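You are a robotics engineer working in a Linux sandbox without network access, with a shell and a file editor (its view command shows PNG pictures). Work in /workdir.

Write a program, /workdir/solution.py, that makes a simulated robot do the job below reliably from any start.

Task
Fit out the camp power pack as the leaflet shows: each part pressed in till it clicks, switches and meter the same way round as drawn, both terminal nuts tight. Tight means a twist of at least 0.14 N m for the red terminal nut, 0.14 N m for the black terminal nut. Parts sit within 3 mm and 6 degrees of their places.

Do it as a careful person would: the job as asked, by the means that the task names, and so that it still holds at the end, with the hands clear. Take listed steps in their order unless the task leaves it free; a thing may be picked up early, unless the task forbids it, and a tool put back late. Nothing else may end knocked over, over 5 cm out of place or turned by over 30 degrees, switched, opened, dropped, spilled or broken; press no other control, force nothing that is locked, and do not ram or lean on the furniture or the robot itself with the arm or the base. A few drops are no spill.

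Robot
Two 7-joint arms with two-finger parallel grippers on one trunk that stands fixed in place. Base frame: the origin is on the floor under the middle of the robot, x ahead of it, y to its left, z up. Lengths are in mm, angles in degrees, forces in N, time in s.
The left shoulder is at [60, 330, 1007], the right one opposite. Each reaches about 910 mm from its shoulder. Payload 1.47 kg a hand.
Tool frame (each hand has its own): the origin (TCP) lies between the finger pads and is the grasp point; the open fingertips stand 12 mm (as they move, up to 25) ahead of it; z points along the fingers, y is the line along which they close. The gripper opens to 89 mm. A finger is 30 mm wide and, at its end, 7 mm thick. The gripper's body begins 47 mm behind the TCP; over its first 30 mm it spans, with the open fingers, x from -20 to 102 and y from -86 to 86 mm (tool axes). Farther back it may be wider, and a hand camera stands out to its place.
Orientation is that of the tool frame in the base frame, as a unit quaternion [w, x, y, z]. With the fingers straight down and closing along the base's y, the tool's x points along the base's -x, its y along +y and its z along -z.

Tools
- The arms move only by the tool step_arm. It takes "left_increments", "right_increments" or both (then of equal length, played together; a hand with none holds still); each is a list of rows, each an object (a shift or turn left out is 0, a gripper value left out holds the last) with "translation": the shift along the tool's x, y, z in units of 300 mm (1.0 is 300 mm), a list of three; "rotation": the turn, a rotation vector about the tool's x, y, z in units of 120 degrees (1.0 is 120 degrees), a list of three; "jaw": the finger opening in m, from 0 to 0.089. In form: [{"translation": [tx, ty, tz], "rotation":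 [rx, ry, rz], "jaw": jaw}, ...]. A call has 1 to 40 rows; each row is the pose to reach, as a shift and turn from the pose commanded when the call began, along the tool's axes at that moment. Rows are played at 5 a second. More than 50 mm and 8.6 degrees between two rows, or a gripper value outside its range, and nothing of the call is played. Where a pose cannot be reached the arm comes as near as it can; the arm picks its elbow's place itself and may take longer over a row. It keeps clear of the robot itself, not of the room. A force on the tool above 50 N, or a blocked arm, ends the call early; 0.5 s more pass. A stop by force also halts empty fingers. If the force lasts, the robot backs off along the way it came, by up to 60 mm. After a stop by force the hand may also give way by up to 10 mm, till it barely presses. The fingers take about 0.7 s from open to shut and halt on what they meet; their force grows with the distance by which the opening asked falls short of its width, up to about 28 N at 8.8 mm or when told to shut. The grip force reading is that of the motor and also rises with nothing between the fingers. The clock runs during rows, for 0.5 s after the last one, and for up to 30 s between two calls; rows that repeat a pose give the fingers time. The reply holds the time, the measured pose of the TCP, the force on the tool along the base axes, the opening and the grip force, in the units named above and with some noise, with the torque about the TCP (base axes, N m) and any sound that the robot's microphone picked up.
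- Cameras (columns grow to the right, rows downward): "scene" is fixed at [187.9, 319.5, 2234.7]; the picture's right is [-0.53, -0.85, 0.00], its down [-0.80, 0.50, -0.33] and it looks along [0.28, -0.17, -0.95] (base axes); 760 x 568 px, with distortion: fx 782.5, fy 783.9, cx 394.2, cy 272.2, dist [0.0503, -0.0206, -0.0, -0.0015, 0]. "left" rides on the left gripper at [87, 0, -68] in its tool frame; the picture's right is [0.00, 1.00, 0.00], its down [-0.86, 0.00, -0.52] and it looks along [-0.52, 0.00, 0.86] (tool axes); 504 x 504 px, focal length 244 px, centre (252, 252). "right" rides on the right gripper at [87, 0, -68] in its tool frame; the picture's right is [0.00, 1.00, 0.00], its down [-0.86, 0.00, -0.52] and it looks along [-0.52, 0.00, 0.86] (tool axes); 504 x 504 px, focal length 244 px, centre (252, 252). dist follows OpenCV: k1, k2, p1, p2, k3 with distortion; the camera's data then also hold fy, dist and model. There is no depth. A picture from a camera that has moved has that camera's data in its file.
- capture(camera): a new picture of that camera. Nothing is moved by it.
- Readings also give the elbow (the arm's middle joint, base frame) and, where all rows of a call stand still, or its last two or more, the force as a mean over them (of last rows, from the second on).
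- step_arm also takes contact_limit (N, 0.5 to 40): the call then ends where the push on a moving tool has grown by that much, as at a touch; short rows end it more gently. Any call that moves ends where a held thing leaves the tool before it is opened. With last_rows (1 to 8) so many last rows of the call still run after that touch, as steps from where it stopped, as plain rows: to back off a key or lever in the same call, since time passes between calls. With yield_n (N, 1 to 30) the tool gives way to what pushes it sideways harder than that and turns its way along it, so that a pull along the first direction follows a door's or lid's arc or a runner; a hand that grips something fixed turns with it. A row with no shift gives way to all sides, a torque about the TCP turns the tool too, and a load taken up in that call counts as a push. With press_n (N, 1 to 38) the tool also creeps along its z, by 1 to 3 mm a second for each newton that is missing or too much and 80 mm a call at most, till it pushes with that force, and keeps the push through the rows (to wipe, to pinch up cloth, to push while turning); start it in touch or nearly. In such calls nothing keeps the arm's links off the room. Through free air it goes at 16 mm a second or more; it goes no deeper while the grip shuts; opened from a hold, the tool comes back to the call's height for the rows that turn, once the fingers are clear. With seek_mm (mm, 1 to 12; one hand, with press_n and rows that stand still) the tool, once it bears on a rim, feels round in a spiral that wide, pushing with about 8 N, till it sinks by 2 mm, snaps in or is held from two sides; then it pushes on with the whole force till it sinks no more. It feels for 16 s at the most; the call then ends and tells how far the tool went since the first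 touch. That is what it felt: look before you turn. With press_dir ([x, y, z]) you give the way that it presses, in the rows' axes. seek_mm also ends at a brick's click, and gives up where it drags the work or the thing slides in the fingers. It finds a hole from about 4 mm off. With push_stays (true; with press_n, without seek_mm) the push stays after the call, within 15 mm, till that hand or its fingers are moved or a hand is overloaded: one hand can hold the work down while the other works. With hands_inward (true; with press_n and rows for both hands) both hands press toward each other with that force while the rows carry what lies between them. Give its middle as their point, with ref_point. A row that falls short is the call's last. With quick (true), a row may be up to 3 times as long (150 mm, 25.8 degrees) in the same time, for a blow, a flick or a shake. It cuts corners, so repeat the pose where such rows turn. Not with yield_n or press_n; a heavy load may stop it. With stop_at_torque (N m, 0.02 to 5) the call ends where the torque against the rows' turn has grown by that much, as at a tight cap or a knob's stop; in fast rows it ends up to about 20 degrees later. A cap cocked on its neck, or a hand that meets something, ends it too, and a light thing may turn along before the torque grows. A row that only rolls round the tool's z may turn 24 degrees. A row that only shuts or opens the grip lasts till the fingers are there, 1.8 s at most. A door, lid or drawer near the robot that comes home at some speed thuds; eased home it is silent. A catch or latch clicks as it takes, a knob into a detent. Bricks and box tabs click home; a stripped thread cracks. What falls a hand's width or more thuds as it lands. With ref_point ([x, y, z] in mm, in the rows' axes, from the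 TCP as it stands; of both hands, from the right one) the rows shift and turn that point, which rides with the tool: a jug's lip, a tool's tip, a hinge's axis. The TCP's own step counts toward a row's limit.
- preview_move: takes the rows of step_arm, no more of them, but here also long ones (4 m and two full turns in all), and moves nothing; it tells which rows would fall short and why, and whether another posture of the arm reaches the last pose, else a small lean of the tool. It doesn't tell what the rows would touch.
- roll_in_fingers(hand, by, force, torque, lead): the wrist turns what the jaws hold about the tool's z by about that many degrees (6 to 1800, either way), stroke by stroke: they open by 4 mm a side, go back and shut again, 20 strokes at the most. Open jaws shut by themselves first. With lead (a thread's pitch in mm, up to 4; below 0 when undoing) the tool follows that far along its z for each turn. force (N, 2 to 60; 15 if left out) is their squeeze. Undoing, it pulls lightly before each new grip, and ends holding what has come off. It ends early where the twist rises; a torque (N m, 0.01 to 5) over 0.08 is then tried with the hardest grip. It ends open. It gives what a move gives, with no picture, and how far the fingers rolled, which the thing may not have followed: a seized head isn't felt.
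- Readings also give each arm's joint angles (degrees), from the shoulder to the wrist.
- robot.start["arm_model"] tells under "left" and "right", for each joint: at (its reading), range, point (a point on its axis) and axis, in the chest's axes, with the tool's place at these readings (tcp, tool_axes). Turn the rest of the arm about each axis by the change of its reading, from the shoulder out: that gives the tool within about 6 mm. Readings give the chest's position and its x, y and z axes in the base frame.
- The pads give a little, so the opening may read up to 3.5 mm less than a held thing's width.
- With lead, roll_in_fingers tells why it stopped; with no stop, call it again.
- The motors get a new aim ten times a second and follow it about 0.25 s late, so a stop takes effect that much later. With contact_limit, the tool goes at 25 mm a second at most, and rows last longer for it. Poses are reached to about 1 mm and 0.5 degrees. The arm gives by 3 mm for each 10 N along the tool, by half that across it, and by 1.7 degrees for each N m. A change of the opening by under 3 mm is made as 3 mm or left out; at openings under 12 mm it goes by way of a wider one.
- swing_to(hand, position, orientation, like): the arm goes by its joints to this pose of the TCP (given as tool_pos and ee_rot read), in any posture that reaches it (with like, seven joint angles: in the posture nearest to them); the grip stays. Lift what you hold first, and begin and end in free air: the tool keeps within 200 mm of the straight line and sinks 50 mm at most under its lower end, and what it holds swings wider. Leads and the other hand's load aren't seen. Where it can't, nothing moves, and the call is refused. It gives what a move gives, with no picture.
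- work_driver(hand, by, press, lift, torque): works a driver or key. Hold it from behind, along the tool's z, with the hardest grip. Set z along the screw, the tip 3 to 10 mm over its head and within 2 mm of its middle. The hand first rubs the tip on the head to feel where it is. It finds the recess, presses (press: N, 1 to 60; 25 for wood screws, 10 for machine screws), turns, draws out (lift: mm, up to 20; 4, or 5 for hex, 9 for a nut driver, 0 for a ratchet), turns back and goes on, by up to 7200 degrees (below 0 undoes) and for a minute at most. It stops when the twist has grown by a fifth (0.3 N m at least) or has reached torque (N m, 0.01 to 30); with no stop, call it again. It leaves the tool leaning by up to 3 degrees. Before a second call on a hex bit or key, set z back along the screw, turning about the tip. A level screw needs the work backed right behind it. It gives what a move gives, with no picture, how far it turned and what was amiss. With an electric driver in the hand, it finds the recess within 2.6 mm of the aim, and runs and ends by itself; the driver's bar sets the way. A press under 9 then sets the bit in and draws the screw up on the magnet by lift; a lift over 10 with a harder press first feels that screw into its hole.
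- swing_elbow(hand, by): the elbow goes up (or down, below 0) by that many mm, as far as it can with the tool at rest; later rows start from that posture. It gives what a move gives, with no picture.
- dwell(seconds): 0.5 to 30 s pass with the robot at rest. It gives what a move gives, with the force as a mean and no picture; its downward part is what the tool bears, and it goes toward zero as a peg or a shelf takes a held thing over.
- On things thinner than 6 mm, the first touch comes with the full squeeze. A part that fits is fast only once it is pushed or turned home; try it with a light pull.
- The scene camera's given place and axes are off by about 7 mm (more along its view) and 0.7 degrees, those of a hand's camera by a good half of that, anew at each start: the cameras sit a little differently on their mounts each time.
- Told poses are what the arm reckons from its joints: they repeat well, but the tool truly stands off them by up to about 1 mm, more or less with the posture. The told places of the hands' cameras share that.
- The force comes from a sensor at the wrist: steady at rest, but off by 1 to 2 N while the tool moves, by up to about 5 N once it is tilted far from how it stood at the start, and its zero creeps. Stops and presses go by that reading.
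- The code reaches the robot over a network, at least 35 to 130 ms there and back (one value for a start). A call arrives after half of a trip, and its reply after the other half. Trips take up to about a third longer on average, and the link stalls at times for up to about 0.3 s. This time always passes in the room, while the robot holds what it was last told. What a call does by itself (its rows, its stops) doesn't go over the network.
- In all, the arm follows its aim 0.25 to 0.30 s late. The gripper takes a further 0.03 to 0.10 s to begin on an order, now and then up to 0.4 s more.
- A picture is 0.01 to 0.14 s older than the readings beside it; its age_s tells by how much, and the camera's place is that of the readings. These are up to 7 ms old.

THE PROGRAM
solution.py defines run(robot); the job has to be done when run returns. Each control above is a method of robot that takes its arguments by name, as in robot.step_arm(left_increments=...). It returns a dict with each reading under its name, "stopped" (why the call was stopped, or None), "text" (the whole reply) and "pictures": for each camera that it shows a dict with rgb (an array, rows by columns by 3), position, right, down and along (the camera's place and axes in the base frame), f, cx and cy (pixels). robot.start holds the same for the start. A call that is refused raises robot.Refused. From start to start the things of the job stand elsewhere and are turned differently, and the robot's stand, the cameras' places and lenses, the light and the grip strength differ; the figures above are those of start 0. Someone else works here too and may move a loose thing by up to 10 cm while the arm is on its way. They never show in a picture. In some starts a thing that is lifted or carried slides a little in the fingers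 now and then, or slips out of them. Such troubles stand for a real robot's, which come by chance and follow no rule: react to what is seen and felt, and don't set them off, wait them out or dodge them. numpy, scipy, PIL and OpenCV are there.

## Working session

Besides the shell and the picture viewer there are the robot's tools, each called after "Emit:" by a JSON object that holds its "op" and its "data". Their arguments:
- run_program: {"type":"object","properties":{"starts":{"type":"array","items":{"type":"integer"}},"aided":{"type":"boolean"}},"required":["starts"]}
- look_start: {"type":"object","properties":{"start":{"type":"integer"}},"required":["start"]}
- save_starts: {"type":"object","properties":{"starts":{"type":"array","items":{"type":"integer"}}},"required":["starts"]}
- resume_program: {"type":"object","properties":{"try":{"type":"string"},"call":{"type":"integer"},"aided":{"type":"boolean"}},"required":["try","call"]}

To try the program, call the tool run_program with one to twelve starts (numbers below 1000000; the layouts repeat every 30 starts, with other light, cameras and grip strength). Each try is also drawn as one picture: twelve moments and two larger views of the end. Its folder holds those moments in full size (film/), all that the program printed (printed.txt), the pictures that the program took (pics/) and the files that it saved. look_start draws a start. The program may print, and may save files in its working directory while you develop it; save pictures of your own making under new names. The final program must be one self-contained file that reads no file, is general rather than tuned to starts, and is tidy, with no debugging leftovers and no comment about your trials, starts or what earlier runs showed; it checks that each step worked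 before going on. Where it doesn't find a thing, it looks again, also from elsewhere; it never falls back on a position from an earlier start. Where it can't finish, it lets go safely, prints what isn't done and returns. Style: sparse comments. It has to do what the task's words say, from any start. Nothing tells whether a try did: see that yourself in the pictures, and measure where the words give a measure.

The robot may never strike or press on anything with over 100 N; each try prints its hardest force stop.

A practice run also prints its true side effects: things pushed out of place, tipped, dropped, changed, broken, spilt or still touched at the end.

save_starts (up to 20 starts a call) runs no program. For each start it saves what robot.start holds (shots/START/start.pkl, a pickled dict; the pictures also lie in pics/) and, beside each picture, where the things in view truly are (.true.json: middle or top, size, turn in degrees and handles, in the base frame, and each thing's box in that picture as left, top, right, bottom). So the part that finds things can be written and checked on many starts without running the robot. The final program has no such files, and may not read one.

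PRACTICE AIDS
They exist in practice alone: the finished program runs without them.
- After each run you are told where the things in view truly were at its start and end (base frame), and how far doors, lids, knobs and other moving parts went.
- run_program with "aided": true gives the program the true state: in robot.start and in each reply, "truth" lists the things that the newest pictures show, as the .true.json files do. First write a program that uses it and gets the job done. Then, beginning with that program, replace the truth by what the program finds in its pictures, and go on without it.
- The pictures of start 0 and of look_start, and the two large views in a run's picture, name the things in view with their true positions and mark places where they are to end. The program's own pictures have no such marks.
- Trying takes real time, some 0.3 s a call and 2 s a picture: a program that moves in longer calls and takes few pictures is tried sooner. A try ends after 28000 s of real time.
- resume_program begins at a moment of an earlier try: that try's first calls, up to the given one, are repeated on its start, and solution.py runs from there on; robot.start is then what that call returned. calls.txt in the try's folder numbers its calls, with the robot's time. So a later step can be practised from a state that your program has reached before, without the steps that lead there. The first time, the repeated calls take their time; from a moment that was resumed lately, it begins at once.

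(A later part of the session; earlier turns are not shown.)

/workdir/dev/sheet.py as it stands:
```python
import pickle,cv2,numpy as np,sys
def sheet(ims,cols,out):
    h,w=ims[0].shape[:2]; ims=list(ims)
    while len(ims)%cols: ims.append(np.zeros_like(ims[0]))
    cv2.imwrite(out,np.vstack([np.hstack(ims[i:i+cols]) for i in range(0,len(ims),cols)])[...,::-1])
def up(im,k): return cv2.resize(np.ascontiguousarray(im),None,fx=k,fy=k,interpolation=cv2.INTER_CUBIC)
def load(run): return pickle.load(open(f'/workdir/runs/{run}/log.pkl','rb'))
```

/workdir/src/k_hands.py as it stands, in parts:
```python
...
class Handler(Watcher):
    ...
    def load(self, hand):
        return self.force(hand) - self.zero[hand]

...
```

```bash
cd /workdir; ls; ls src dev; wc -l src/*.py; ls runs | tail -30
```

```text
dev
pics
runs
shots
solution.py
src
start0
dev:
allplans.sh
build.py
cal2.pkl
chk.py
dims.py
dims2.py
dims3.py
drops.pkl
e1.py
e2.py
e3.py
e4.py
e5.py
ed.py
ev.sh
ex1.py
ex2.py
ex3.py
f.sh
fits.py
geo.py
held.pkl
lib0.py
log.py
mk_drops.py
mkheld.py
off.py
ortho.py
packmeas.py
packmeas2.py
packs.pkl
pics.py
seg.sh
sheet.py
t_arm.py
t_cal.py
t_cov.py
t_cov2.py
t_cov3.py
t_cov5.py
t_cov6.py
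t_drops.py
t_expo.py
t_grasp.py
t_held.py
t_hov.py
t_loc.py
t_margin.py
t_pack.py
t_pics.py
t_plan.py
t_q.py
t_regather.py
t_regcmp.py
t_rests.py
t_scan.py
t_show.py
t_stock.py
t_survey.py
t_table.py
t_tmp.py
t_why.py
t_yaw.py
t_yaw2.py
t_yaw3.py
t_yaw4.py
tr.sh
worlds
x_base.py
x_cov.py
x_drag.py
x_e1.py
x_e2.py
x_e3.py
x_e4.py
x_fault.py
x_hand.py
x_phys.py
x_prev.py
x_survey.py
x_trace.py
x_w1.py

src:
a_geom.py
b_models.py
c_view.py
d_arm.py
e_find.py
e_stock.py
f_grasp.py
g_world.py
h_move.py
i_plan.py
j_watch.py
k_hands.py
l_fit.py
m_job.py
   258 src/a_geom.py
   105 src/b_models.py
   211 src/c_view.py
   182 src/d_arm.py
   104 src/e_find.py
   232 src/e_stock.py
   113 src/f_grasp.py
   107 src/g_world.py
   163 src/h_move.py
   393 src/i_plan.py
   260 src/j_watch.py
   257 src/k_hands.py
   249 src/l_fit.py
   112 src/m_job.py
  2746 total
029_start54
029_start55
030_start37
030_start38
030_start39
030_start40
030_start41
030_start42
030_start43
030_start44
030_start45
030_start46
031_start1
031_start10
031_start14
031_start17
031_start3
031_start4
031_start6
031_start8
032_start60
032_start61
032_start62
032_start63
032_start64
032_start65
032_start66
032_start67
032_start68
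032_start69
```

```bash
cd /workdir; cat dev/t_regather.py dev/t_regcmp.py dev/t_survey.py dev/build.py dev/chk.py
```

```text
from off import *
import re
# replays every look that follows a drop, and tells what is found
out=[]
for run in sys.argv[2:]:
    lines=open(f'/workdir/runs/{run}/trace.txt').read().splitlines()
    for i,l in enumerate(lines):
        g=re.match(r"GATHER \[\('(\w+) ([\w ]+)', array\((\[.*?\])",l)
        if not g or g.group(2)=='cover': continue
        spot=np.array(eval(g.group(3))); looks=[]
        for x in lines[i+1:]:
            if x.startswith('LOOK_AT'): looks.append([])
            elif 'picture #' in x and looks: looks[-1].append(int(re.search(r'#(\d+)',x).group(1)))
            elif re.match('SEARCH|RETAKE|CLOSE_IN|STEP|PLAN',x): break
        for n,pics in enumerate(looks[:2]):
            if not pics: continue
            m,vs=moment(run,pics[-1],len(pics)); w=m.world
            on=n==0 and any(x.startswith('FIND_PACK') for x in lines[i:i+3])
            c=apply(w.pack,np.clip(apply(inv(w.pack),spot),(-110,-50,0),(110,50,0))) if on else np.array([*spot[:2],TABLE])
            t0=time.time(); before=set(w.things); m.review(vs,c,200 if on else 240); new=[t for t in w.things if t not in before]
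            tr=[t for t in m.now.get('truth',[])]
            res=[]
            for t in new:
                near=min(tr,key=lambda x:np.linalg.norm(t.middle-x['centre']),default=None)
                d=np.linalg.norm(t.middle-near['centre']) if near else 99
                res.append((str(t),t.fit,t.rest,t.pose,round(d,1) if d<25 else None))
            out.append((run,pics,g.group(1)+' '+g.group(2),on,res,time.time()-t0))
pickle.dump(out,open(sys.argv[1],'wb'))
from off import *
L=lambda p:sum([pickle.load(open(f'/tmp/{p}{i}.pkl','rb')) for i in (1,2)],[])
o,n=L('o'),L('n'); ims=[]
f=lambda r:[(x[0],round(x[1],2),x[2],x[4]) for x in r]
print(len(o),'found',sum(bool(x[4]) for x in o),sum(bool(x[4]) for x in n),'max time',round(max(x[5] for x in n)))
for a,b in zip(o,n):
    if f(a[4])!=f(b[4]):
        print(len(ims)//2,a[0],a[1],a[2],'pack' if a[3] else 'table',str(f(a[4])).replace('np.float64',''),'->',str(f(b[4])).replace('np.float64',''),round(b[5]))
        m,vs=moment(a[0],a[1][-1],len(a[1]))
        for name,fit,rest,T,_ in b[4][:1]:
            col,kn=name.split(' ',1); t=Thing(KINDS[kn],col,T); k=len(ims)//2
            ims+=[crop_at(v,t.middle,int(np.clip(1.9*t.kind.radius*v.f/np.linalg.norm(t.middle-v.eye),20,200)),150,[Outline(v,t.kind.shape,t.pose,t.colour,ground='face' if a[3] else 'table',floor=m.world.pack[2,3]*a[3])],f'{k} {fit:.2f}') for v in (vs*2)[:2]]
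sheet(ims,8,'/tmp/s.png')
from off import *
for run in sys.argv[1:]:
    m,_=moment(run,22); w=m.world; old=list(w.things); n=int(run.split('start')[1])
    m.held={h:None for h in HANDS}
    vs=views_of(m,run,range(20))
    w.table,w.leaflet,_=find_table(vs,w.pack); w.things=[]
    t0=time.time(); m.take_stock(vs)
    errs,bad=compare(w.things,n)
    c=[t for t in w.things if t.kind is COVER]; oc=[t for t in old if t.kind is COVER]
    print(run,len(w.things),'missing',[(k.name,c) for k,c in m.missing()],'bad',bad,'cover',[(t.rest,round(t.fit,2),round(t.share,2),np.round(gap(t.pose,oc[0].pose)[0],1) if oc else None) for t in c],round(time.time()-t0),flush=True)
import sys,glob
def source(extra=(),mods=None):
    files=sorted(glob.glob('/workdir/src/*.py'))
    if mods: files=[f for f in files if f.split('/')[-1][0] in mods]
    return ''.join(open(f).read() for f in files)+''.join('\n\n'+open('/workdir/dev/'+e).read() for e in extra)
if __name__=='__main__':
    mods=sys.argv[1] if sys.argv[1]!='all' else None
    s=source(sys.argv[2:],mods); compile(s,'solution.py','exec'); open('/workdir/solution.py','w').write(s); print(len(s.splitlines()),'lines')
import ast,builtins,sys,re
src=open('/workdir/solution.py').read(); tree=ast.parse(src)
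defined=set(dir(builtins))
for n in ast.walk(tree):
    if isinstance(n,(ast.FunctionDef,ast.ClassDef)): defined.add(n.name)
    elif isinstance(n,ast.Name) and isinstance(n.ctx,ast.Store): defined.add(n.id)
    elif isinstance(n,ast.arg): defined.add(n.arg)
    elif isinstance(n,ast.alias): defined.add((n.asname or n.name).split('.')[0])
    elif isinstance(n,ast.ExceptHandler) and n.name: defined.add(n.name)
print('undefined',{n.id for n in ast.walk(tree) if isinstance(n,ast.Name) and n.id not in defined})
attrs={n.attr for n in ast.walk(tree) if isinstance(n,ast.Attribute) and isinstance(n.ctx,ast.Store)}|{n.name for n in ast.walk(tree) if isinstance(n,ast.FunctionDef)}
print('self attrs',{n.attr for n in ast.walk(tree) if isinstance(n,ast.Attribute) and isinstance(n.value,ast.Name) and n.value.id=='self' and n.attr not in attrs})
used={n.id for n in ast.walk(tree) if isinstance(n,ast.Name) and isinstance(n.ctx,ast.Load)}|{n.attr for n in ast.walk(tree) if isinstance(n,ast.Attribute) and isinstance(n.ctx,ast.Load)}
print('unused',[n.name for n in ast.walk(tree) if isinstance(n,(ast.FunctionDef,ast.ClassDef)) and n.name not in used and not n.name.startswith('__')],
      [t.id for n in tree.body if isinstance(n,ast.Assign) for t in ast.walk(n) if isinstance(t,ast.Name) and isinstance(t.ctx,ast.Store) and t.id not in used],
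      [a for a in attrs if a not in used and not a.startswith('__')])
print('longest',max(map(len,src.splitlines())))
```

```bash
cd /workdir/dev; export OMP_NUM_THREADS=1 OPENBLAS_NUM_THREADS=1; ls -la /tmp/o1.pkl /tmp/o2.pkl /tmp/n1.pkl /tmp/n2.pkl; python - <<'E'
import pickle
for i in (1,2):
    o=pickle.load(open(f'/tmp/o{i}.pkl','rb')); print(i,len(o),list(dict.fromkeys(x[0] for x in o)))
E
cat off.py
```

```text
-rw-r--r-- 1 agent agent 11166 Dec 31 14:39 /tmp/n1.pkl
-rw-r--r-- 1 agent agent 14785 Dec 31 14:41 /tmp/n2.pkl
-rw-r--r-- 1 agent agent 11166 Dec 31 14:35 /tmp/o1.pkl
-rw-r--r-- 1 agent agent 14371 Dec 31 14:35 /tmp/o2.pkl
1 74 ['029_start30', '029_start31', '029_start32', '029_start33', '029_start35', '029_start36', '029_start51', '029_start53', '029_start54', '029_start55', '030_start37']
2 87 ['030_start38', '030_start39', '030_start40', '030_start41', '030_start42', '030_start43', '030_start44', '030_start45', '030_start46', '032_start61', '032_start66']
from build import *; from geo import start, truth; import time, pickle, sys, glob
from sheet import sheet, up
exec(source())
np.set_printoptions(suppress=True,precision=2,linewidth=170)
def load_views(run,body=None):
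    n=int(run.split('start')[1]); s=start(n%30)
    class R: start=s
    b=body or Mover(R); vs=[]
    for hand,pic,now in pickle.load(open(f'/workdir/runs/{run}/log.pkl','rb')):
        pic=dict(pic); pic['rgb']=cv2.imdecode(np.frombuffer(pic['rgb'],np.uint8),1); b.now.update(now)
        v=View(pic,b.cameras[hand],b.tool(hand),np.concatenate([b.blocks(hand)[:11],b.blocks(other(hand))])); v.hand=hand; v.now=now; vs.append(v)
    return b,vs
def overlay(v,items,k=2,crop=None):
    im=up(v.rgb,k).copy()
    for shape,T,paint in items:
        for p in Outline(v,shape,T,paint).uv: cv2.circle(im,tuple(np.round(((p+.5)*k-.5)*16).astype(int)),10,(0,255,255),-1,cv2.LINE_AA,4)
    if crop is not None:
        c=np.clip(v.project(crop[0]).round().astype(int),crop[1],504-crop[1]); h=crop[1]
        im=im[(c[1]-h)*k:(c[1]+h)*k,(c[0]-h)*k:(c[0]+h)*k]
    return im
def lying(kind, xy, yaw, rest=0):
    T = kind.rests[rest]
    h = heading(T[:3, 2]) if abs(T[2, 2]) < 0.9 else 0
    return pose(rot(EZ, yaw - h), (*xy, TABLE)) @ T
def true_things(n):
    out=[]
    for t in truth(n%30):
        w=t['name'].split()
        kind,col={'fuse':(FUSE,w[0]),'module':(SWITCH,w[0]),'relay':(RELAY,'grey'),'meter':(METER,'white'),'outlet':(USB,'blue') if w[0]=='usb' else (LIGHTER,'black')}[w[-1]]
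        out.append(Thing(kind,col,lying(kind,t['centre'][:2],t['yaw']+(180 if t['tilt']>45 else 0))))
    return out
def surveyed(run):
    import os
    b,vs=load_views(run); n=int(run.split('start')[1]); f=f'/tmp/cal_{run}.pkl'
    half=len(vs)//2
    if not os.path.exists(f):
        pack=pickle.load(open('/workdir/dev/packs.pkl','rb'))[n%30]; cal=vs[0:4]+vs[half:half+4]
        pack=calibrate([vs[0],vs[half]],pack,(6,4,3)); pack=calibrate(cal,pack,(10,7,5,3,2,1.5))
        pickle.dump((pack,{h:b.cameras[h].offset for h in HANDS}),open(f,'wb'))
    pack,off=pickle.load(open(f,'rb')); b.world.pack=pack
    for h in HANDS:
        b.cameras[h].offset=off[h]; px=[]
        for v in vs:
            if v.hand==h:
                v.nudge=np.zeros(3); v.update()
                g=np.stack(np.meshgrid(np.arange(-560,560,10.),np.arange(-180,200,10.),-85.),-1).reshape(-1,3)
                uv=v.project(apply(pack,g)); uv=uv[v.inside(uv,4)].round().astype(int); hid=v.hidden|v.mask([apply(pack,PACK.points)],4)
                uv=uv[~hid[uv[:,1],uv[:,0]]]; px.append(v.rgb[uv[:,1],uv[:,0]])
        b.cameras[h].grey=np.median(np.vstack(px),0)
    for v in vs: v.update()
    return b,vs
def prepared(run):
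    b,vs=surveyed(run); w=b.world; learn_grey(vs,w.pack); w.table,w.leaflet,_=find_table(vs,w.pack); return b,vs
def compare(things,n):
    errs=[]; bad=[]
    for t in true_things(n):
        c=[x for x in things if np.linalg.norm(x.middle[:2]-t.middle[:2])<15]
        if len(c)!=1 or c[0].kind is not t.kind or c[0].colour!=t.colour or abs(c[0].pose[2,2]-t.pose[2,2])>.2: bad.append((str(t),[str(x) for x in c],t.middle.round())); continue
        x=c[0]; d=x.middle[:2]-t.middle[:2]
        if t.kind.turns and t.pose[2,2]>.9: a=wrap((heading(x.pose[:3,0])-heading(t.pose[:3,0]))*t.kind.turns)/t.kind.turns
        elif t.kind.turns: a=wrap(heading(x.pose[:3,2])-heading(t.pose[:3,2]))
        else: a=0
        errs.append((np.linalg.norm(d),abs(a),str(t)))
    return errs,bad
KINDS={k.name:k for k,_ in STOCK}
def load_world(n,w=None):
    d=pickle.load(open(f'/workdir/dev/worlds/{n%30}.pkl','rb')); things=[]
    for k,c,T,f in d['things']:
        t=Thing(KINDS[k],c,T); t.fit=f; things.append(t)
    if w is not None: w.pack,w.leaflet,w.table,w.things=d['pack'],d['leaflet'],d['table'],things
    return things
def crops(sights,t,count=3,size=200,text=None):
    out=[]
    for s in best_sights(sights,t.middle,30,count=count):
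        v=s.view; h=int(np.clip(1.9*t.kind.radius*v.f/np.linalg.norm(t.middle-v.eye),16,200)); k=size/(2*h)
        c=np.clip(v.project(t.middle).round().astype(int),h,504-h); im=np.clip(s.image*170,0,255).astype(np.uint8); im[s.hidden]=im[s.hidden]*(.7,.7,1)
        im=cv2.resize(im[c[1]-h:c[1]+h,c[0]-h:c[0]+h],(size,size),interpolation=cv2.INTER_CUBIC)
        for p in Outline(v,t.kind.shape,t.pose,t.colour).uv: cv2.circle(im,tuple(np.round(((p-c+h+.5)*k-.5)*16).astype(int)),9,(0,255,255),-1,cv2.LINE_AA,4)
        cv2.putText(im,text or f'{t} {t.fit:.2f}',(2,14),0,.45,(255,255,0),1); out.append(im)
    return out+[np.zeros((size,size,3),np.uint8)]*(count-len(out))
def restore(m,s):
    w=m.world; w.pack,w.leaflet,w.table=s['pack'],s['leaflet'],s['table']; m.site=s['site']
    def th(e):
        t=Thing(KINDS[e[0]],e[1],e[2]); t.fitted=e[3]; return t
    w.things=[th(e) for e in s['things']]
    m.held={h:(Hold(th(s['held'][h][0]),*s['held'][h][1:]) if h in s['held'] else None) for h in HANDS}
    for h in HANDS: m.cameras[h].offset,m.cameras[h].grey=s['cameras'][h]
_cache={}
def moment(run,k,count=1):
    """job in the state at picture k; views k-count+1..k"""
    if run not in _cache: _cache.clear(); _cache[run]=[pickle.load(open(f'/workdir/runs/{run}/{f}.pkl','rb')) for f in ('log','states')]
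    L,S=_cache[run]; n=int(run.split('start')[1])
    class R: start=start(n%30)
    try: R.start={**R.start,**S['model']}
    except KeyError: pass
    m=Job(R); restore(m,S[k]); vs=[]
    for hand,pic,now in L[k-count+1:k+1]:
        pic=dict(pic); pic['rgb']=cv2.imdecode(np.frombuffer(pic['rgb'],np.uint8),1); m.now.update(now)
        v=m.view(hand,dict(pictures={hand:pic})); v.hand=hand; vs.append(v)
    return m,vs
def crop_at(v,P,h,size=250,lines=(),text=''):
    k=size/(2*h); c=np.clip(v.project(P).round().astype(int),h,504-h); im=np.clip(v.image*165,0,255).astype(np.uint8)
    im=cv2.resize(im[c[1]-h:c[1]+h,c[0]-h:c[0]+h],(size,size),interpolation=cv2.INTER_CUBIC)
    for o in lines:
        o.search(2.0)
        for p,w,off in zip(o.uv,o.weight,o.offset): cv2.circle(im,tuple(np.round(((p-c+h+.5)*k-.5)*16).astype(int)),12,(0,255,255) if w>.3 and abs(off)<1 else (255,0,255),-1,cv2.LINE_AA,4)
    im=np.ascontiguousarray(im[::-1,::-1]); cv2.putText(im,text,(2,14),0,.45,(255,255,0),1); return im
def held_crop(m,v,hand,ground='table',text='',size=250):
    hold=m.held[hand]; T=m.tool(hand)@hold.pose; shape=hold.thing.kind.shape
    screens=np.concatenate([m.blocks(h)[:13] for h in HANDS]+[moved(PACK.blocks[:1],m.world.pack)])
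    o=Outline(v,shape,T,hold.thing.colour,ground=ground,screens=screens); mid=apply(T,shape.middle)
    return crop_at(v,mid,int(min(250,1.5*hold.thing.kind.radius*v.f/np.linalg.norm(mid-v.eye))),size,[o],text+f' {o.support():.2f}')
def views_of(m,run,ks):
    L=_cache[run][0]; vs=[]
    for k in ks:
        hand,pic,now=L[k]
        pic=dict(pic); pic['rgb']=cv2.imdecode(np.frombuffer(pic['rgb'],np.uint8),1); m.now.update(now)
        v=m.view(hand,dict(pictures={hand:pic})); v.hand=hand; vs.append(v)
    return vs
```

```bash
cd /workdir/src; cat h_move.py j_watch.py
```

```text
# ---------------------------------------------------------------- getting about

OVER_ALL, ALOFT = TABLE + 42.0, 1130.0


class Mover(Body):
    """Takes the hands from place to place, clear of everything known."""

    def __init__(self, robot):
        super().__init__(robot)
        self.world = World([self.arms[h].shoulder for h in HANDS])
        self.held = dict.fromkeys(HANDS)
        self.hints, self.fallen, self.mislaid, self.balked = [], [], [], {hand: [] for hand in HANDS}

    def beside(self, hand):
        """The other arm and what it holds."""
        far = other(hand)
        load = [moved(self.held[far].blocks(), self.tool(far))] if self.held[far] else []
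        return np.concatenate([self.blocks(far)] + load)

    def room(self, hand, T, q, obstacles, opening=None):
        """Clearance of the hand, its load and its arm at poses T with postures q."""
        load = [self.held[hand].blocks()] if self.held[hand] else []
        blocks = np.concatenate([hand_blocks(opening or self.opening(hand))] + load)
        groups = moved(blocks, np.asarray(T).reshape(-1, 4, 4))
        if q is not None:
            groups = np.concatenate([groups, self.arms[hand].links(q)], 1)
        return clearance(groups, obstacles)

    def raised(self, hand, T, q, level):
        """The pose lifted to a height, drawn in where the arm is stretched, and its posture."""
        rise = level - T[2, 3]
        if rise < 2:
            return T, q
        outward = unit((T[:3, 3] - self.arms[hand].shoulder) * (1, 1, 0))
        poses = [shift(*(rise * (EZ - pull * outward))) @ T for pull in (0, 0.25, 0.6, -0.3)]
        postures, strain = self.arms[hand].solve(poses, q)
        best = np.argmin(strain + (0, 0.5, 1, 1))
        return (poses[best], postures[best]) if np.isfinite(strain[best]) else (None, None)

    def route(self, hand, goal, q, margin=20.0):
        """Lowest way to a pose: straight up, a swing of the joints, straight down."""
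        arm, start = self.arms[hand], self.tool(hand)
        coarse, fine = (np.concatenate([self.world.obstacles(floor=z), self.beside(hand)]) for z in (OVER_ALL, TABLE))
        low, high = sorted((start[2, 3], goal[2, 3]))
        for level in np.r_[np.arange(low, high, 45), high + np.array([0, 30, 60, 100, 150, 210, 280])]:
            up, q_up = self.raised(hand, start, self.joints(hand), level)
            over, q_over = self.raised(hand, goal, q, level)
            if up is None or over is None:
                continue
            path = np.linspace(q_up, q_over, 3 + int(np.abs(q_over - q_up).max() / 3))
            T = arm.forward(path)[0]
            astray = np.linalg.norm(T[:, :3, 3] - np.linspace(up[:3, 3], over[:3, 3], len(T)), axis=1).max()
            if astray > 190 or T[:, 2, 3].min() < min(up[2, 3], over[2, 3]) - 45:
                continue
            if arm.apart(T).min() < 240 or self.room(hand, T, path, coarse).min() < margin:
                continue
            legs = [self.room(hand, [blend(a, b, t) for t in np.linspace(0, 1, 9)], None, fine)
                    for a, b in ((start, up), (goal, over))]
            if all(leg.min() > min(leg[0], 4) - 1 for leg in legs):
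                return up, over, q_over
        return None

    def travel(self, hand, goal, q=None):
        q, strain = (a[0] for a in self.arms[hand].solve(goal, q))
        if not np.isfinite(strain):
            raise Blocked("out of reach")
        if max(gap(self.tool(hand), goal)) < 1:
            return
        way = self.route(hand, goal, q)
        if way is None:
            self.by_way_of_home(hand, q)
            way = self.route(hand, goal, q)
        if way is None:
            self.balked[hand].append(goal)
            raise Blocked("no free way")
        self.follow(hand, *way)
        if gap(way[1], goal)[0] > 1:
            self.go(hand, goal)

    def follow(self, hand, up, over, q):
        if gap(self.tool(hand), up)[0] > 1:
            self.go(hand, up)
        for share in (1.0, 0.5, 1.0, 0.5, 1.0):
            posture = self.joints(hand) + share * (q - self.joints(hand))
            goal = over if share == 1 else self.arms[hand].forward(posture[None])[0][0]
            try:
                self.check(hand, self.swing(hand, goal, posture), goal)
            except self.robot.Refused:
                continue
            if share == 1:
                return
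        self.balked[hand].append(over)
        raise Blocked("the arm refused the swing")

    def by_way_of_home(self, hand, toward):
        """Goes to a roomy posture halfway, for moves that no single swing makes."""
        arm = self.arms[hand]
        for share, (q2, q4) in itertools.product((0.5, 0.0), ((0, 95), (-20, 115), (-15, 85))):
            middle = self.joints(hand) + share * (toward - self.joints(hand))
            q = np.array([middle[0] + middle[2], q2, 0, q4, 0, 180 - q2 - q4, middle[6]])
            way = self.route(hand, arm.forward(q[None])[0][0], q)
            if way is not None:
                return self.follow(hand, *way)

    def check(self, hand, reply, goal=None):
        """Raises Trouble if the hand has lost hold of its load or has not got to the goal."""
        hold = self.held[hand]
        if hold and (self.opening(hand) < hold.width - 4 or "left the tool" in (reply["stopped"] or "")):
            self.jaws(hand, 0)
            if self.opening(hand) > 4:
                hold.width = self.opening(hand)
                raise Trouble(f"the {hold.thing} turned in the fingers")
            self.held[hand] = None
            self.fallen.append((hold.thing, self.tool(hand)[:3, 3]))
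            self.jaws(hand, 8)
            raise Trouble(f"the {hold.thing} slipped out of the fingers")
        if goal is not None and (reply["stopped"] or np.any(np.array(gap(self.tool(hand), goal)) > (6, 3))):
            self.balked[hand].append(goal)
            raise Blocked(f"the {hand} arm stopped short")

    def go(self, hand, goal, speed=200.0, **options):
        self.check(hand, self.line(hand, goal, speed, **options), goal)

    def park(self, hand):
        arm = self.arms[hand]
        side = np.sign(arm.shoulder[1])
        home = pose(tool_axes(56 * side), arm.shoulder * (1, 1, 0) + (190, 280 * side, 1060))
        if gap(self.tool(hand), home)[0] > 20:
            try:
                self.travel(hand, home)
            except Blocked:
                self.untangle(hand, home)
                self.travel(hand, home)

    def untangle(self, hand, home):
        """Goes up high, where the robot may find its own way to a plain posture."""
        self.check(hand, self.line(hand, shift(z=max(ALOFT - self.tool(hand)[2, 3], 0)) @ self.tool(hand), 100))
        for goal in (self.tool(hand), shift(z=ALOFT - home[2, 3]) @ home) if self.tool(hand)[2, 3] > ALOFT - 50 else ():
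            with contextlib.suppress(self.robot.Refused):
                self.check(hand, self.swing(hand, goal, self.arms[hand].solve(goal)[0][0]))

    def look(self, hand, target, distance, sides, tilts=(31, 15, 0)):
        """Takes a picture of a spot from the first of these ways that is open."""
        poses = []
        for tilt, side in itertools.product(tilts, sides):
            R = tool_axes(side, tilt)
            poses.append(pose(R, target - R @ (LENS[:3, 3] + distance * LENS[:3, 2])))
        q, strain = self.arms[hand].solve(poses)
        obstacles = np.concatenate([self.world.obstacles(None, OVER_ALL), self.beside(hand)])
        free = self.room(hand, poses, q, obstacles, WIDE_OPEN) > 22
        for k in np.argsort(strain + 0.25 * np.arange(len(poses)))[:12]:
            if free[k] and np.isfinite(strain[k]):
                try:
                    self.travel(hand, poses[k], q[k])
                except Blocked:
                    continue
                if not self.held[hand] and self.opening(hand) < 70:
                    self.jaws(hand, WIDE_OPEN)
                return self.picture(hand)
        return None


# ---------------------------------------------------------------- keeping watch

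TABLE_SPOTS = ((70, 150, 350), (60, -190, 300), (280, -130, 300), (300, 110, 300), (510, 90, 300), (520, -130, 300))
SIDES = np.array([0, 25, -25, 50, -50, 90, -90, 180])


class Watcher(Planner):
    """Keeps what is known of the scene up to date."""

    def survey(self):
        world = self.world
        views = [self.view(hand, self.robot.start) for hand in HANDS]
        for hand in HANDS:
            self.park(hand)
        for _ in range(3):
            self.spot_pack(views)
            close, wide = [], []
            for hand in HANDS[::-1]:
                self.park(other(hand))
                close += self.look_round_pack(hand)
                wide += self.look_over_table(hand)
            world.pack = calibrate(close, world.pack, (10, 7, 5, 3, 2, 1.5))
            if support([Outline(v, PACK, world.pack) for v in close]) > 0.4:
                break
            views = close
        else:
            raise Trouble("the pack does not look as expected")
        for view in wide:
            view.update()
        learn_grey(close + wide, world.pack)
        world.table, world.leaflet, _ = find_table(close + wide, world.pack)
        self.take_stock(close + wide)

    def spot_pack(self, views):
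        """Finds the pack in these pictures, or else in new ones from above."""
        for y in (120, -120, 260, -260, None):
            pack, score = find_pack(views) if views else (None, 0.0)
            if score > 0.55:
                self.world.pack = calibrate(views, pack, (6, 4, 3))
                return
            if y is not None:
                hand = HANDS[y < 0]
                self.park(other(hand))
                views = [v for v in [self.look(hand, np.array([540, y, TABLE]), 440, SIDES)] if v]
        raise Trouble("the pack is not to be seen")

    def look_round_pack(self, hand):
        pack, side = self.world.pack, -np.sign(self.arms[hand].shoulder[1])
        out = heading(pack[:3, 3] - self.arms[hand].shoulder)
        views = [self.look(hand, apply(pack, (side * x, y, 0)), distance, sides, tilts) for x, y, distance, sides, tilts in (
            (40, 60, 400, (heading(pack[:3, 1]), out), (31, 40)),
            (40, 0, 230, (out + 90, out + 60, out + 40), (31, 20, 10)),
            (40, 30, 250, (out + 150, out + 180), (0, -10, -20)),
            (60, -20, 170, (out - 90, out - 60, out - 40), (31, 20, 10)))]
        return [v for v in views if v]

    def look_over_table(self, hand, turn=0):
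        pack, side = self.world.pack, -np.sign(self.arms[hand].shoulder[1])
        views = [self.look(hand, apply(pack, (side * x, y, -PACK_HEIGHT)), distance,
                           heading(pack[:3, 1]) + turn + SIDES, (31, 42, 18, 5)) for x, y, distance in TABLE_SPOTS]
        return [v for v in views if v]

    def take_stock(self, views):
        world = self.world
        world.things = [t for t in world.things if t.fitted or world.on_pack(t.middle)]
        sights = [Sight(view, world) for view in views]
        world.things += self.newcomers(sights, apply(world.pack, (0, 100, 0)), 660, by_kind(self.missing()))

    def newcomers(self, sights, centre, radius, wanted):
        """The things round a spot that are not accounted for; small parts still missing get a keener look."""
        found = discover(sights, centre, radius, wanted)
        missing, doubtful = [(kind, colour) for kind, colour in self.missing() if kind.radius < 30], []
        for thing in found:
            if (thing.kind, thing.colour) in missing and thing.fit > 0.5:
                missing.remove((thing.kind, thing.colour))
            elif thing.kind.radius < 30 and thing.fit < 0.62:
                doubtful.append(thing)
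        for sight, thing in itertools.product(sights, doubtful):
            del sight.taken[thing]
        for thing in discover(sights, centre, radius, by_kind(missing), keen=True) if missing else ():
            rivals = [t for t in doubtful if np.linalg.norm(t.middle - thing.middle) < 20]
            if (thing.kind, thing.colour) in missing and all(thing.fit > t.fit for t in rivals):
                missing.remove((thing.kind, thing.colour))
                found = [t for t in found if t not in rivals] + [thing]
        return sorted(found, key=lambda t: -t.fit)

    def missing(self):
        """What the kit has and is not accounted for."""
        out = list(STOCK)
        for thing in self.world.things + [hold.thing for hold in self.held.values() if hold]:
            if (thing.kind, thing.colour) in out:
                out.remove((thing.kind, thing.colour))
        return out

    def loads(self):
        return [apply(self.tool(hand) @ hold.pose, hold.thing.kind.shape.points) for hand, hold in self.held.items() if hold]

    def review(self, views, centre, radius=130.0, target=None):
        """Brings the things round a spot up to date; returns those that the views bear out."""
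        world, seen, on_pack = self.world, [], self.world.on_pack(centre)
        sights = [Sight(view, world, on_pack) for view in views]
        for sight, thing in itertools.product(sights, world.loose()):
            sight.take(thing)
        for sight in sights:
            sight.hidden |= sight.view.mask(self.loads(), 4)
        for thing in sorted(world.loose(), key=lambda t: t is target):
            if np.linalg.norm((thing.middle - centre)[:2]) < radius + thing.kind.radius / 2 and world.on_pack(thing.middle) == on_pack:
                seen += [thing] if self.confirm(sights, thing, thing is target) else []
        wanted = {**by_kind([(t.kind, t.colour) for t in world.loose() if not on_pack]), **by_kind(self.missing())}
        for thing in self.newcomers(sights, centre, radius, wanted):
            twins = [t for t in world.loose() if (t.kind, t.colour) == (thing.kind, thing.colour) and t not in seen
                     and np.linalg.norm(t.middle - thing.middle) < 125]
            if (thing.kind, thing.colour) not in self.missing():
                if not twins or thing.fit < 0.45:
                    continue
                world.things.remove(twins[0])
            world.things.append(thing)
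            seen.append(thing)
        return seen

    def confirm(self, sights, thing, closely):
        """Corrects a thing's pose, or forgets the thing if its place is bare; True if it was seen."""
        chosen = best_sights(sights, thing.middle, thing.kind.radius, thing)
        gain, area, unseen = explained(chosen, thing, thing)
        if area <= (0.6 if closely else 1.5) * unseen:
            return False
        best = Thing(thing.kind, thing.colour, thing.pose)
        value = worth(chosen, best, thing)
        if not value or best.fit < (0.7 if closely else 0.45):
            keen = closely and best.fit < 0.45 and thing.kind.radius < 30
            rival, more = identify(sights, thing.middle, {thing.kind: [thing.colour]}, thing, keen)
            if more > 1.15 * value:
                best, value = rival, more
        if value:
            if thing.kind is COVER and best.pose[:3, 2] @ thing.pose[:3, 2] < -0.5:
                best.pose = best.pose @ OVERTURNED
            thing.pose, thing.fit = best.pose, best.fit
            if closely and thing.kind is FUSE:
                thing.colour = max(by_kind(STOCK)[FUSE], key=lambda colour: explained(
                    chosen, Thing(FUSE, colour, thing.pose), thing)[0] + 0.2 * area * (colour == thing.colour))
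        elif gain < -0.1 * area:
            self.forget(thing)
        for sight in sights:
            del sight.taken[thing]
            if thing in self.world.things:
                sight.take(thing)
        return value > 0

    def forget(self, thing):
        if thing in self.world.things:
            self.world.things.remove(thing)
            self.hints.append(thing.middle)

    def onlooker(self, spot):
        """The hand to look at a spot with; the other makes way."""
        hand = min(HANDS, key=lambda h: np.linalg.norm(spot - self.arms[h].shoulder) + 1000 * bool(self.held[h]))
        self.park(other(hand))
        return hand

    def look_at(self, spot, distance, radius, target=None):
        """Looks down on a spot from two or three sides and reviews what lies there."""
        hand, on_pack = self.onlooker(spot), self.world.on_pack(spot)
        spot = np.array([*spot[:2], self.world.pack[2, 3] if on_pack else TABLE])
        out = heading(spot - self.arms[hand].shoulder)
        ways = ((0, (31, 42, 18)), (75, (10, 25)), (-75, (10, 25)))[:2 + on_pack]
        views = [self.look(hand, spot, distance, out + turn + SIDES, tilts) for turn, tilts in ways]
        return self.review([v for v in views if v], spot, radius, target) if any(views) else []

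    def search(self, kind, colour):
        """Looks for a part that is not accounted for: where things have gone from, on the pack and over the table."""
        def wanted():
            return (kind, colour) in self.missing()

        del self.hints[:-3]
        while self.hints and wanted():
            self.look_at(self.hints.pop(), 300, 240)
        for turn in (0, 70):
            if wanted():
                views = []
                for hand in HANDS:
                    self.park(other(hand))
                    views += self.look_over_table(hand, turn)
                self.take_stock(views)
            for x in (-80, 80):
                if wanted():
                    self.look_at(apply(self.world.pack, (x, 0, 0)), 230 - turn / 2, 140)

    def candidates(self, kind, colour):
        """The loose parts of a kind and colour, those on the pack first; if none is known, they are looked for."""
        for again in (False, True):
            if again:
                self.search(kind, colour)
            found = [t for t in self.world.loose() if t.kind is kind and t.colour == colour]
            if found:
                return [t for t in found if self.world.on_pack(t.middle)] or found
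        raise Lost(f"the {colour} {kind.name} is not to be seen")

    def sight_pack(self, view, guess):
        """The pack's pose as a close view shows it."""
        world = self.world
        hidden = view.hidden | view.mask([apply(guess @ inv(world.pack), b) for b in world.fitted_bodies()] + self.loads(), 3)

        def outlines(T):
            return [Outline(view, PACK, T, hidden=hidden)]

        pack = refine(outlines, PACK, guess, (1, 1, 0.7, 0.02, 0.02, 0.2), (5, 3, 2, 1.5))
        return pack, support(outlines(pack))

    def screens(self):
        return np.concatenate([self.blocks(hand)[:13] for hand in HANDS] + [moved(PACK.blocks[:1], self.world.pack)])

    def has_slid(self, hand, view):
        """Looks whether the held part has slid along the pads, and if so notes where to."""
        hold, tool, screens = self.held[hand], self.tool(hand), self.screens()
        if hold.thing.kind is COVER:
            return False
        pivot, turns = shift(z=tip(hold.width) - 5), np.arange(-21, 22, 3)
        moves = np.array([(x, 0, z) for x in np.arange(-4.5, 4.6, 0.75) for z in np.arange(-0.75, 10, 0.75)])
        poses = [pivot @ pose(rot(EY, turn)) @ inv(pivot) @ hold.pose for turn in turns]
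        scores = np.array([ShadedOutline(view, hold.thing.kind.shape, tool @ T, hold.thing.colour, screens=screens).scores(
            tool @ T, moves @ tool[:3, :3].T, tool[:3, 1]) for T in poses])
        in_place = scores[np.abs(turns) <= 3][:, np.abs(moves).max(1) < 1].max()
        scores -= 0.2 * ((turns[:, None] / 20) ** 2 + (moves[:, 0] / 5) ** 2 + ((moves[:, 2] - 2) / 9) ** 2)
        turn, move = np.unravel_index(np.argmax(scores), scores.shape)
        if scores[turn, move] < in_place + 0.2:
            return False
        hold.pose = shift(*moves[move]) @ poses[turn]
        return True

    def locate(self, hand, view, ground="table", sigma=(0.8, 0.2, 0.4, 0.2, 0.5, 0.3)):
        """Makes small corrections to where a part sits in the fingers."""
        hold, tool, screens = self.held[hand], self.tool(hand), self.screens()
        thing, shape = hold.thing, hold.thing.kind.shape
        hold.pose = inv(tool) @ refine(lambda T: [Outline(view, shape, T, thing.colour, ground=ground, screens=screens)],
                                       shape, tool @ hold.pose, sigma, (5, 3.5, 2, 1.5), tool[:3, :3])

    def read_marks(self, hand, view):
        """Corrects how far a round part is turned in the fingers, by the marks on its top; False if none are seen."""
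        hold, shape = self.held[hand], self.held[hand].thing.kind.shape
        P = square((0, 0, shape.hi[2]), 60, 0.25)
        inside = ramp(np.linalg.norm(P[..., :2], axis=2), 15.5, 13.5)
        marks = np.any([np.all((P > s.lo)[..., :2] & (P < s.hi)[..., :2], axis=2) for s in shape.solids if s.flat], 0)
        pattern = inside * (marks - np.average(marks, weights=inside))

        def top(turn):
            return view.read(view.project(apply(self.tool(hand) @ hold.pose @ pose(rot(EZ, turn)), P))).mean(2)

        def contrast(turn):
            return -(top(turn) * pattern).sum() / (pattern ** 2).sum()

        def sharpness(turn):
            return sum(((slope * inside).sum(1 - axis) ** 2).sum() for axis, slope in enumerate(np.gradient(top(turn))))

        rough = max(np.arange(-180, 180, 5) / hold.thing.kind.turns, key=contrast)
        if contrast(rough) < 0.05:
            return False
        hold.pose = hold.pose @ pose(rot(EZ, max(rough + np.arange(-10, 10.1, 0.5), key=sharpness)))
        return True
```

```bash
cd /workdir/dev; export OMP_NUM_THREADS=1 OPENBLAS_NUM_THREADS=1; ls -la --time-style=full-iso ../src; 
(python t_regather.py /tmp/n1.pkl 029_start30 029_start31 029_start32 029_start33 029_start35 029_start36 029_start51 029_start53 029_start54 029_start55 030_start37 &
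python t_regather.py /tmp/n2.pkl 030_start38 030_start39 030_start40 030_start41 030_start42 030_start43 030_start44 030_start45 030_start46 032_start61 032_start66; wait); python t_regcmp.py
```

```text
total 176
drwxr-xr-x 2 agent agent  4096 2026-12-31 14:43:56.226849881 +0000 .
drwxr-xr-x 9 agent agent  4096 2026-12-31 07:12:33.056529199 +0000 ..
-rw-r--r-- 1 agent agent  9886 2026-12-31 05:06:33.184958324 +0000 a_geom.py
-rw-r--r-- 1 agent agent  6035 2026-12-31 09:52:44.750227506 +0000 b_models.py
-rw-r--r-- 1 agent agent 10083 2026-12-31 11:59:20.074647971 +0000 c_view.py
-rw-r--r-- 1 agent agent  9108 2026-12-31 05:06:33.182096502 +0000 d_arm.py
-rw-r--r-- 1 agent agent  6006 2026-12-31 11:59:20.074339111 +0000 e_find.py
-rw-r--r-- 1 agent agent 12835 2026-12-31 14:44:27.894759251 +0000 e_stock.py
-rw-r--r-- 1 agent agent  5679 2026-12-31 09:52:44.750143236 +0000 f_grasp.py
-rw-r--r-- 1 agent agent  4138 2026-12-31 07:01:29.359181669 +0000 g_world.py
-rw-r--r-- 1 agent agent  7978 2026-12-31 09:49:24.017803551 +0000 h_move.py
-rw-r--r-- 1 agent agent 22757 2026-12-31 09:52:44.750675936 +0000 i_plan.py
-rw-r--r-- 1 agent agent 13546 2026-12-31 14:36:06.872754573 +0000 j_watch.py
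-rw-r--r-- 1 agent agent 12666 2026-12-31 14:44:27.895221732 +0000 k_hands.py
-rw-r--r-- 1 agent agent 12080 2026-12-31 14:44:27.895626082 +0000 l_fit.py
-rw-r--r-- 1 agent agent  4416 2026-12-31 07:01:40.843877663 +0000 m_job.py
161 found 89 96 max time 35
0 029_start32 [164, 165] grey relay pack [('grey relay', 0.78, 0, (0.5))] -> [('grey relay', 0.79, 0, (1.6))] 5
1 029_start33 [65, 66] black lighter outlet pack [('black lighter outlet', 0.37, 0, None)] -> [('black lighter outlet', 0.63, 1, None)] 5
2 029_start35 [94, 95] yellow switch pack [('yellow switch', 0.32, 1, (11.4))] -> [('yellow switch', 0.67, 5, (1.2))] 5
3 029_start51 [110, 111] grey relay pack [('grey relay', 0.74, 0, (0.9))] -> [('grey relay', 0.75, 0, (0.9))] 7
4 029_start51 [161, 162] yellow fuse pack [('yellow fuse', 0.84, 3, (2.5))] -> [('yellow fuse', 0.84, 3, (2.5)), ('grey relay', 0.77, 0, (0.8))] 14
5 029_start53 [37, 38] black lighter outlet pack [('black lighter outlet', 0.42, 2, (5.9))] -> [('black lighter outlet', 0.75, 0, (1.4))] 5
6 029_start53 [120, 121] grey relay pack [('grey relay', 0.75, 0, (1.4))] -> [('grey relay', 0.75, 0, (1.5))] 12
7 030_start38 [131, 132, 133] blue fuse pack [('blue fuse', 0.31, 3, (3.3))] -> [('blue fuse', 0.42, 3, (7.6))] 22
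8 030_start39 [68, 69, 70] red switch pack [] -> [('red switch', 0.64, 5, (2.3))] 10
9 030_start39 [114, 115] grey relay table [('grey relay', 0.49, 0, (9.5))] -> [('grey relay', 0.74, 0, (0.9))] 2
10 030_start40 [90, 91, 92] red switch pack [('red switch', 0.41, 5, (1.6))] -> [('red switch', 0.6, 5, (1.1))] 7
11 030_start41 [61, 62, 63] red switch pack [] -> [('red switch', 0.53, 5, (1.6))] 9
12 030_start41 [398, 399, 400] grey relay pack [] -> [('grey relay', 0.87, 1, (1.4))] 15
13 030_start42 [107, 108, 109] grey relay pack [] -> [('grey relay', 0.82, 1, (0.9))] 14
14 030_start43 [111, 112, 113] grey relay pack [] -> [('grey relay', 0.84, 1, (2.4))] 15
15 030_start44 [73, 74, 75] grey relay pack [] -> [('grey relay', 0.83, 1, (1.7))] 16
16 030_start45 [69, 70, 71] yellow switch pack [('yellow switch', 0.37, 2, (3.8))] -> [('yellow switch', 0.74, 2, (1.2))] 8
17 030_start46 [109, 110, 111] green fuse pack [('green fuse', 0.41, 0, (1.0))] -> [('green fuse', 0.43, 0, (1.0))] 18
18 032_start61 [24, 25] black nut table [('black nut', 0.42, 0, None)] -> [('black nut', 0.78, 1, None)] 2
19 032_start66 [78, 79, 80] grey relay pack [] -> [('grey relay', 0.51, 1, None)] 11
```

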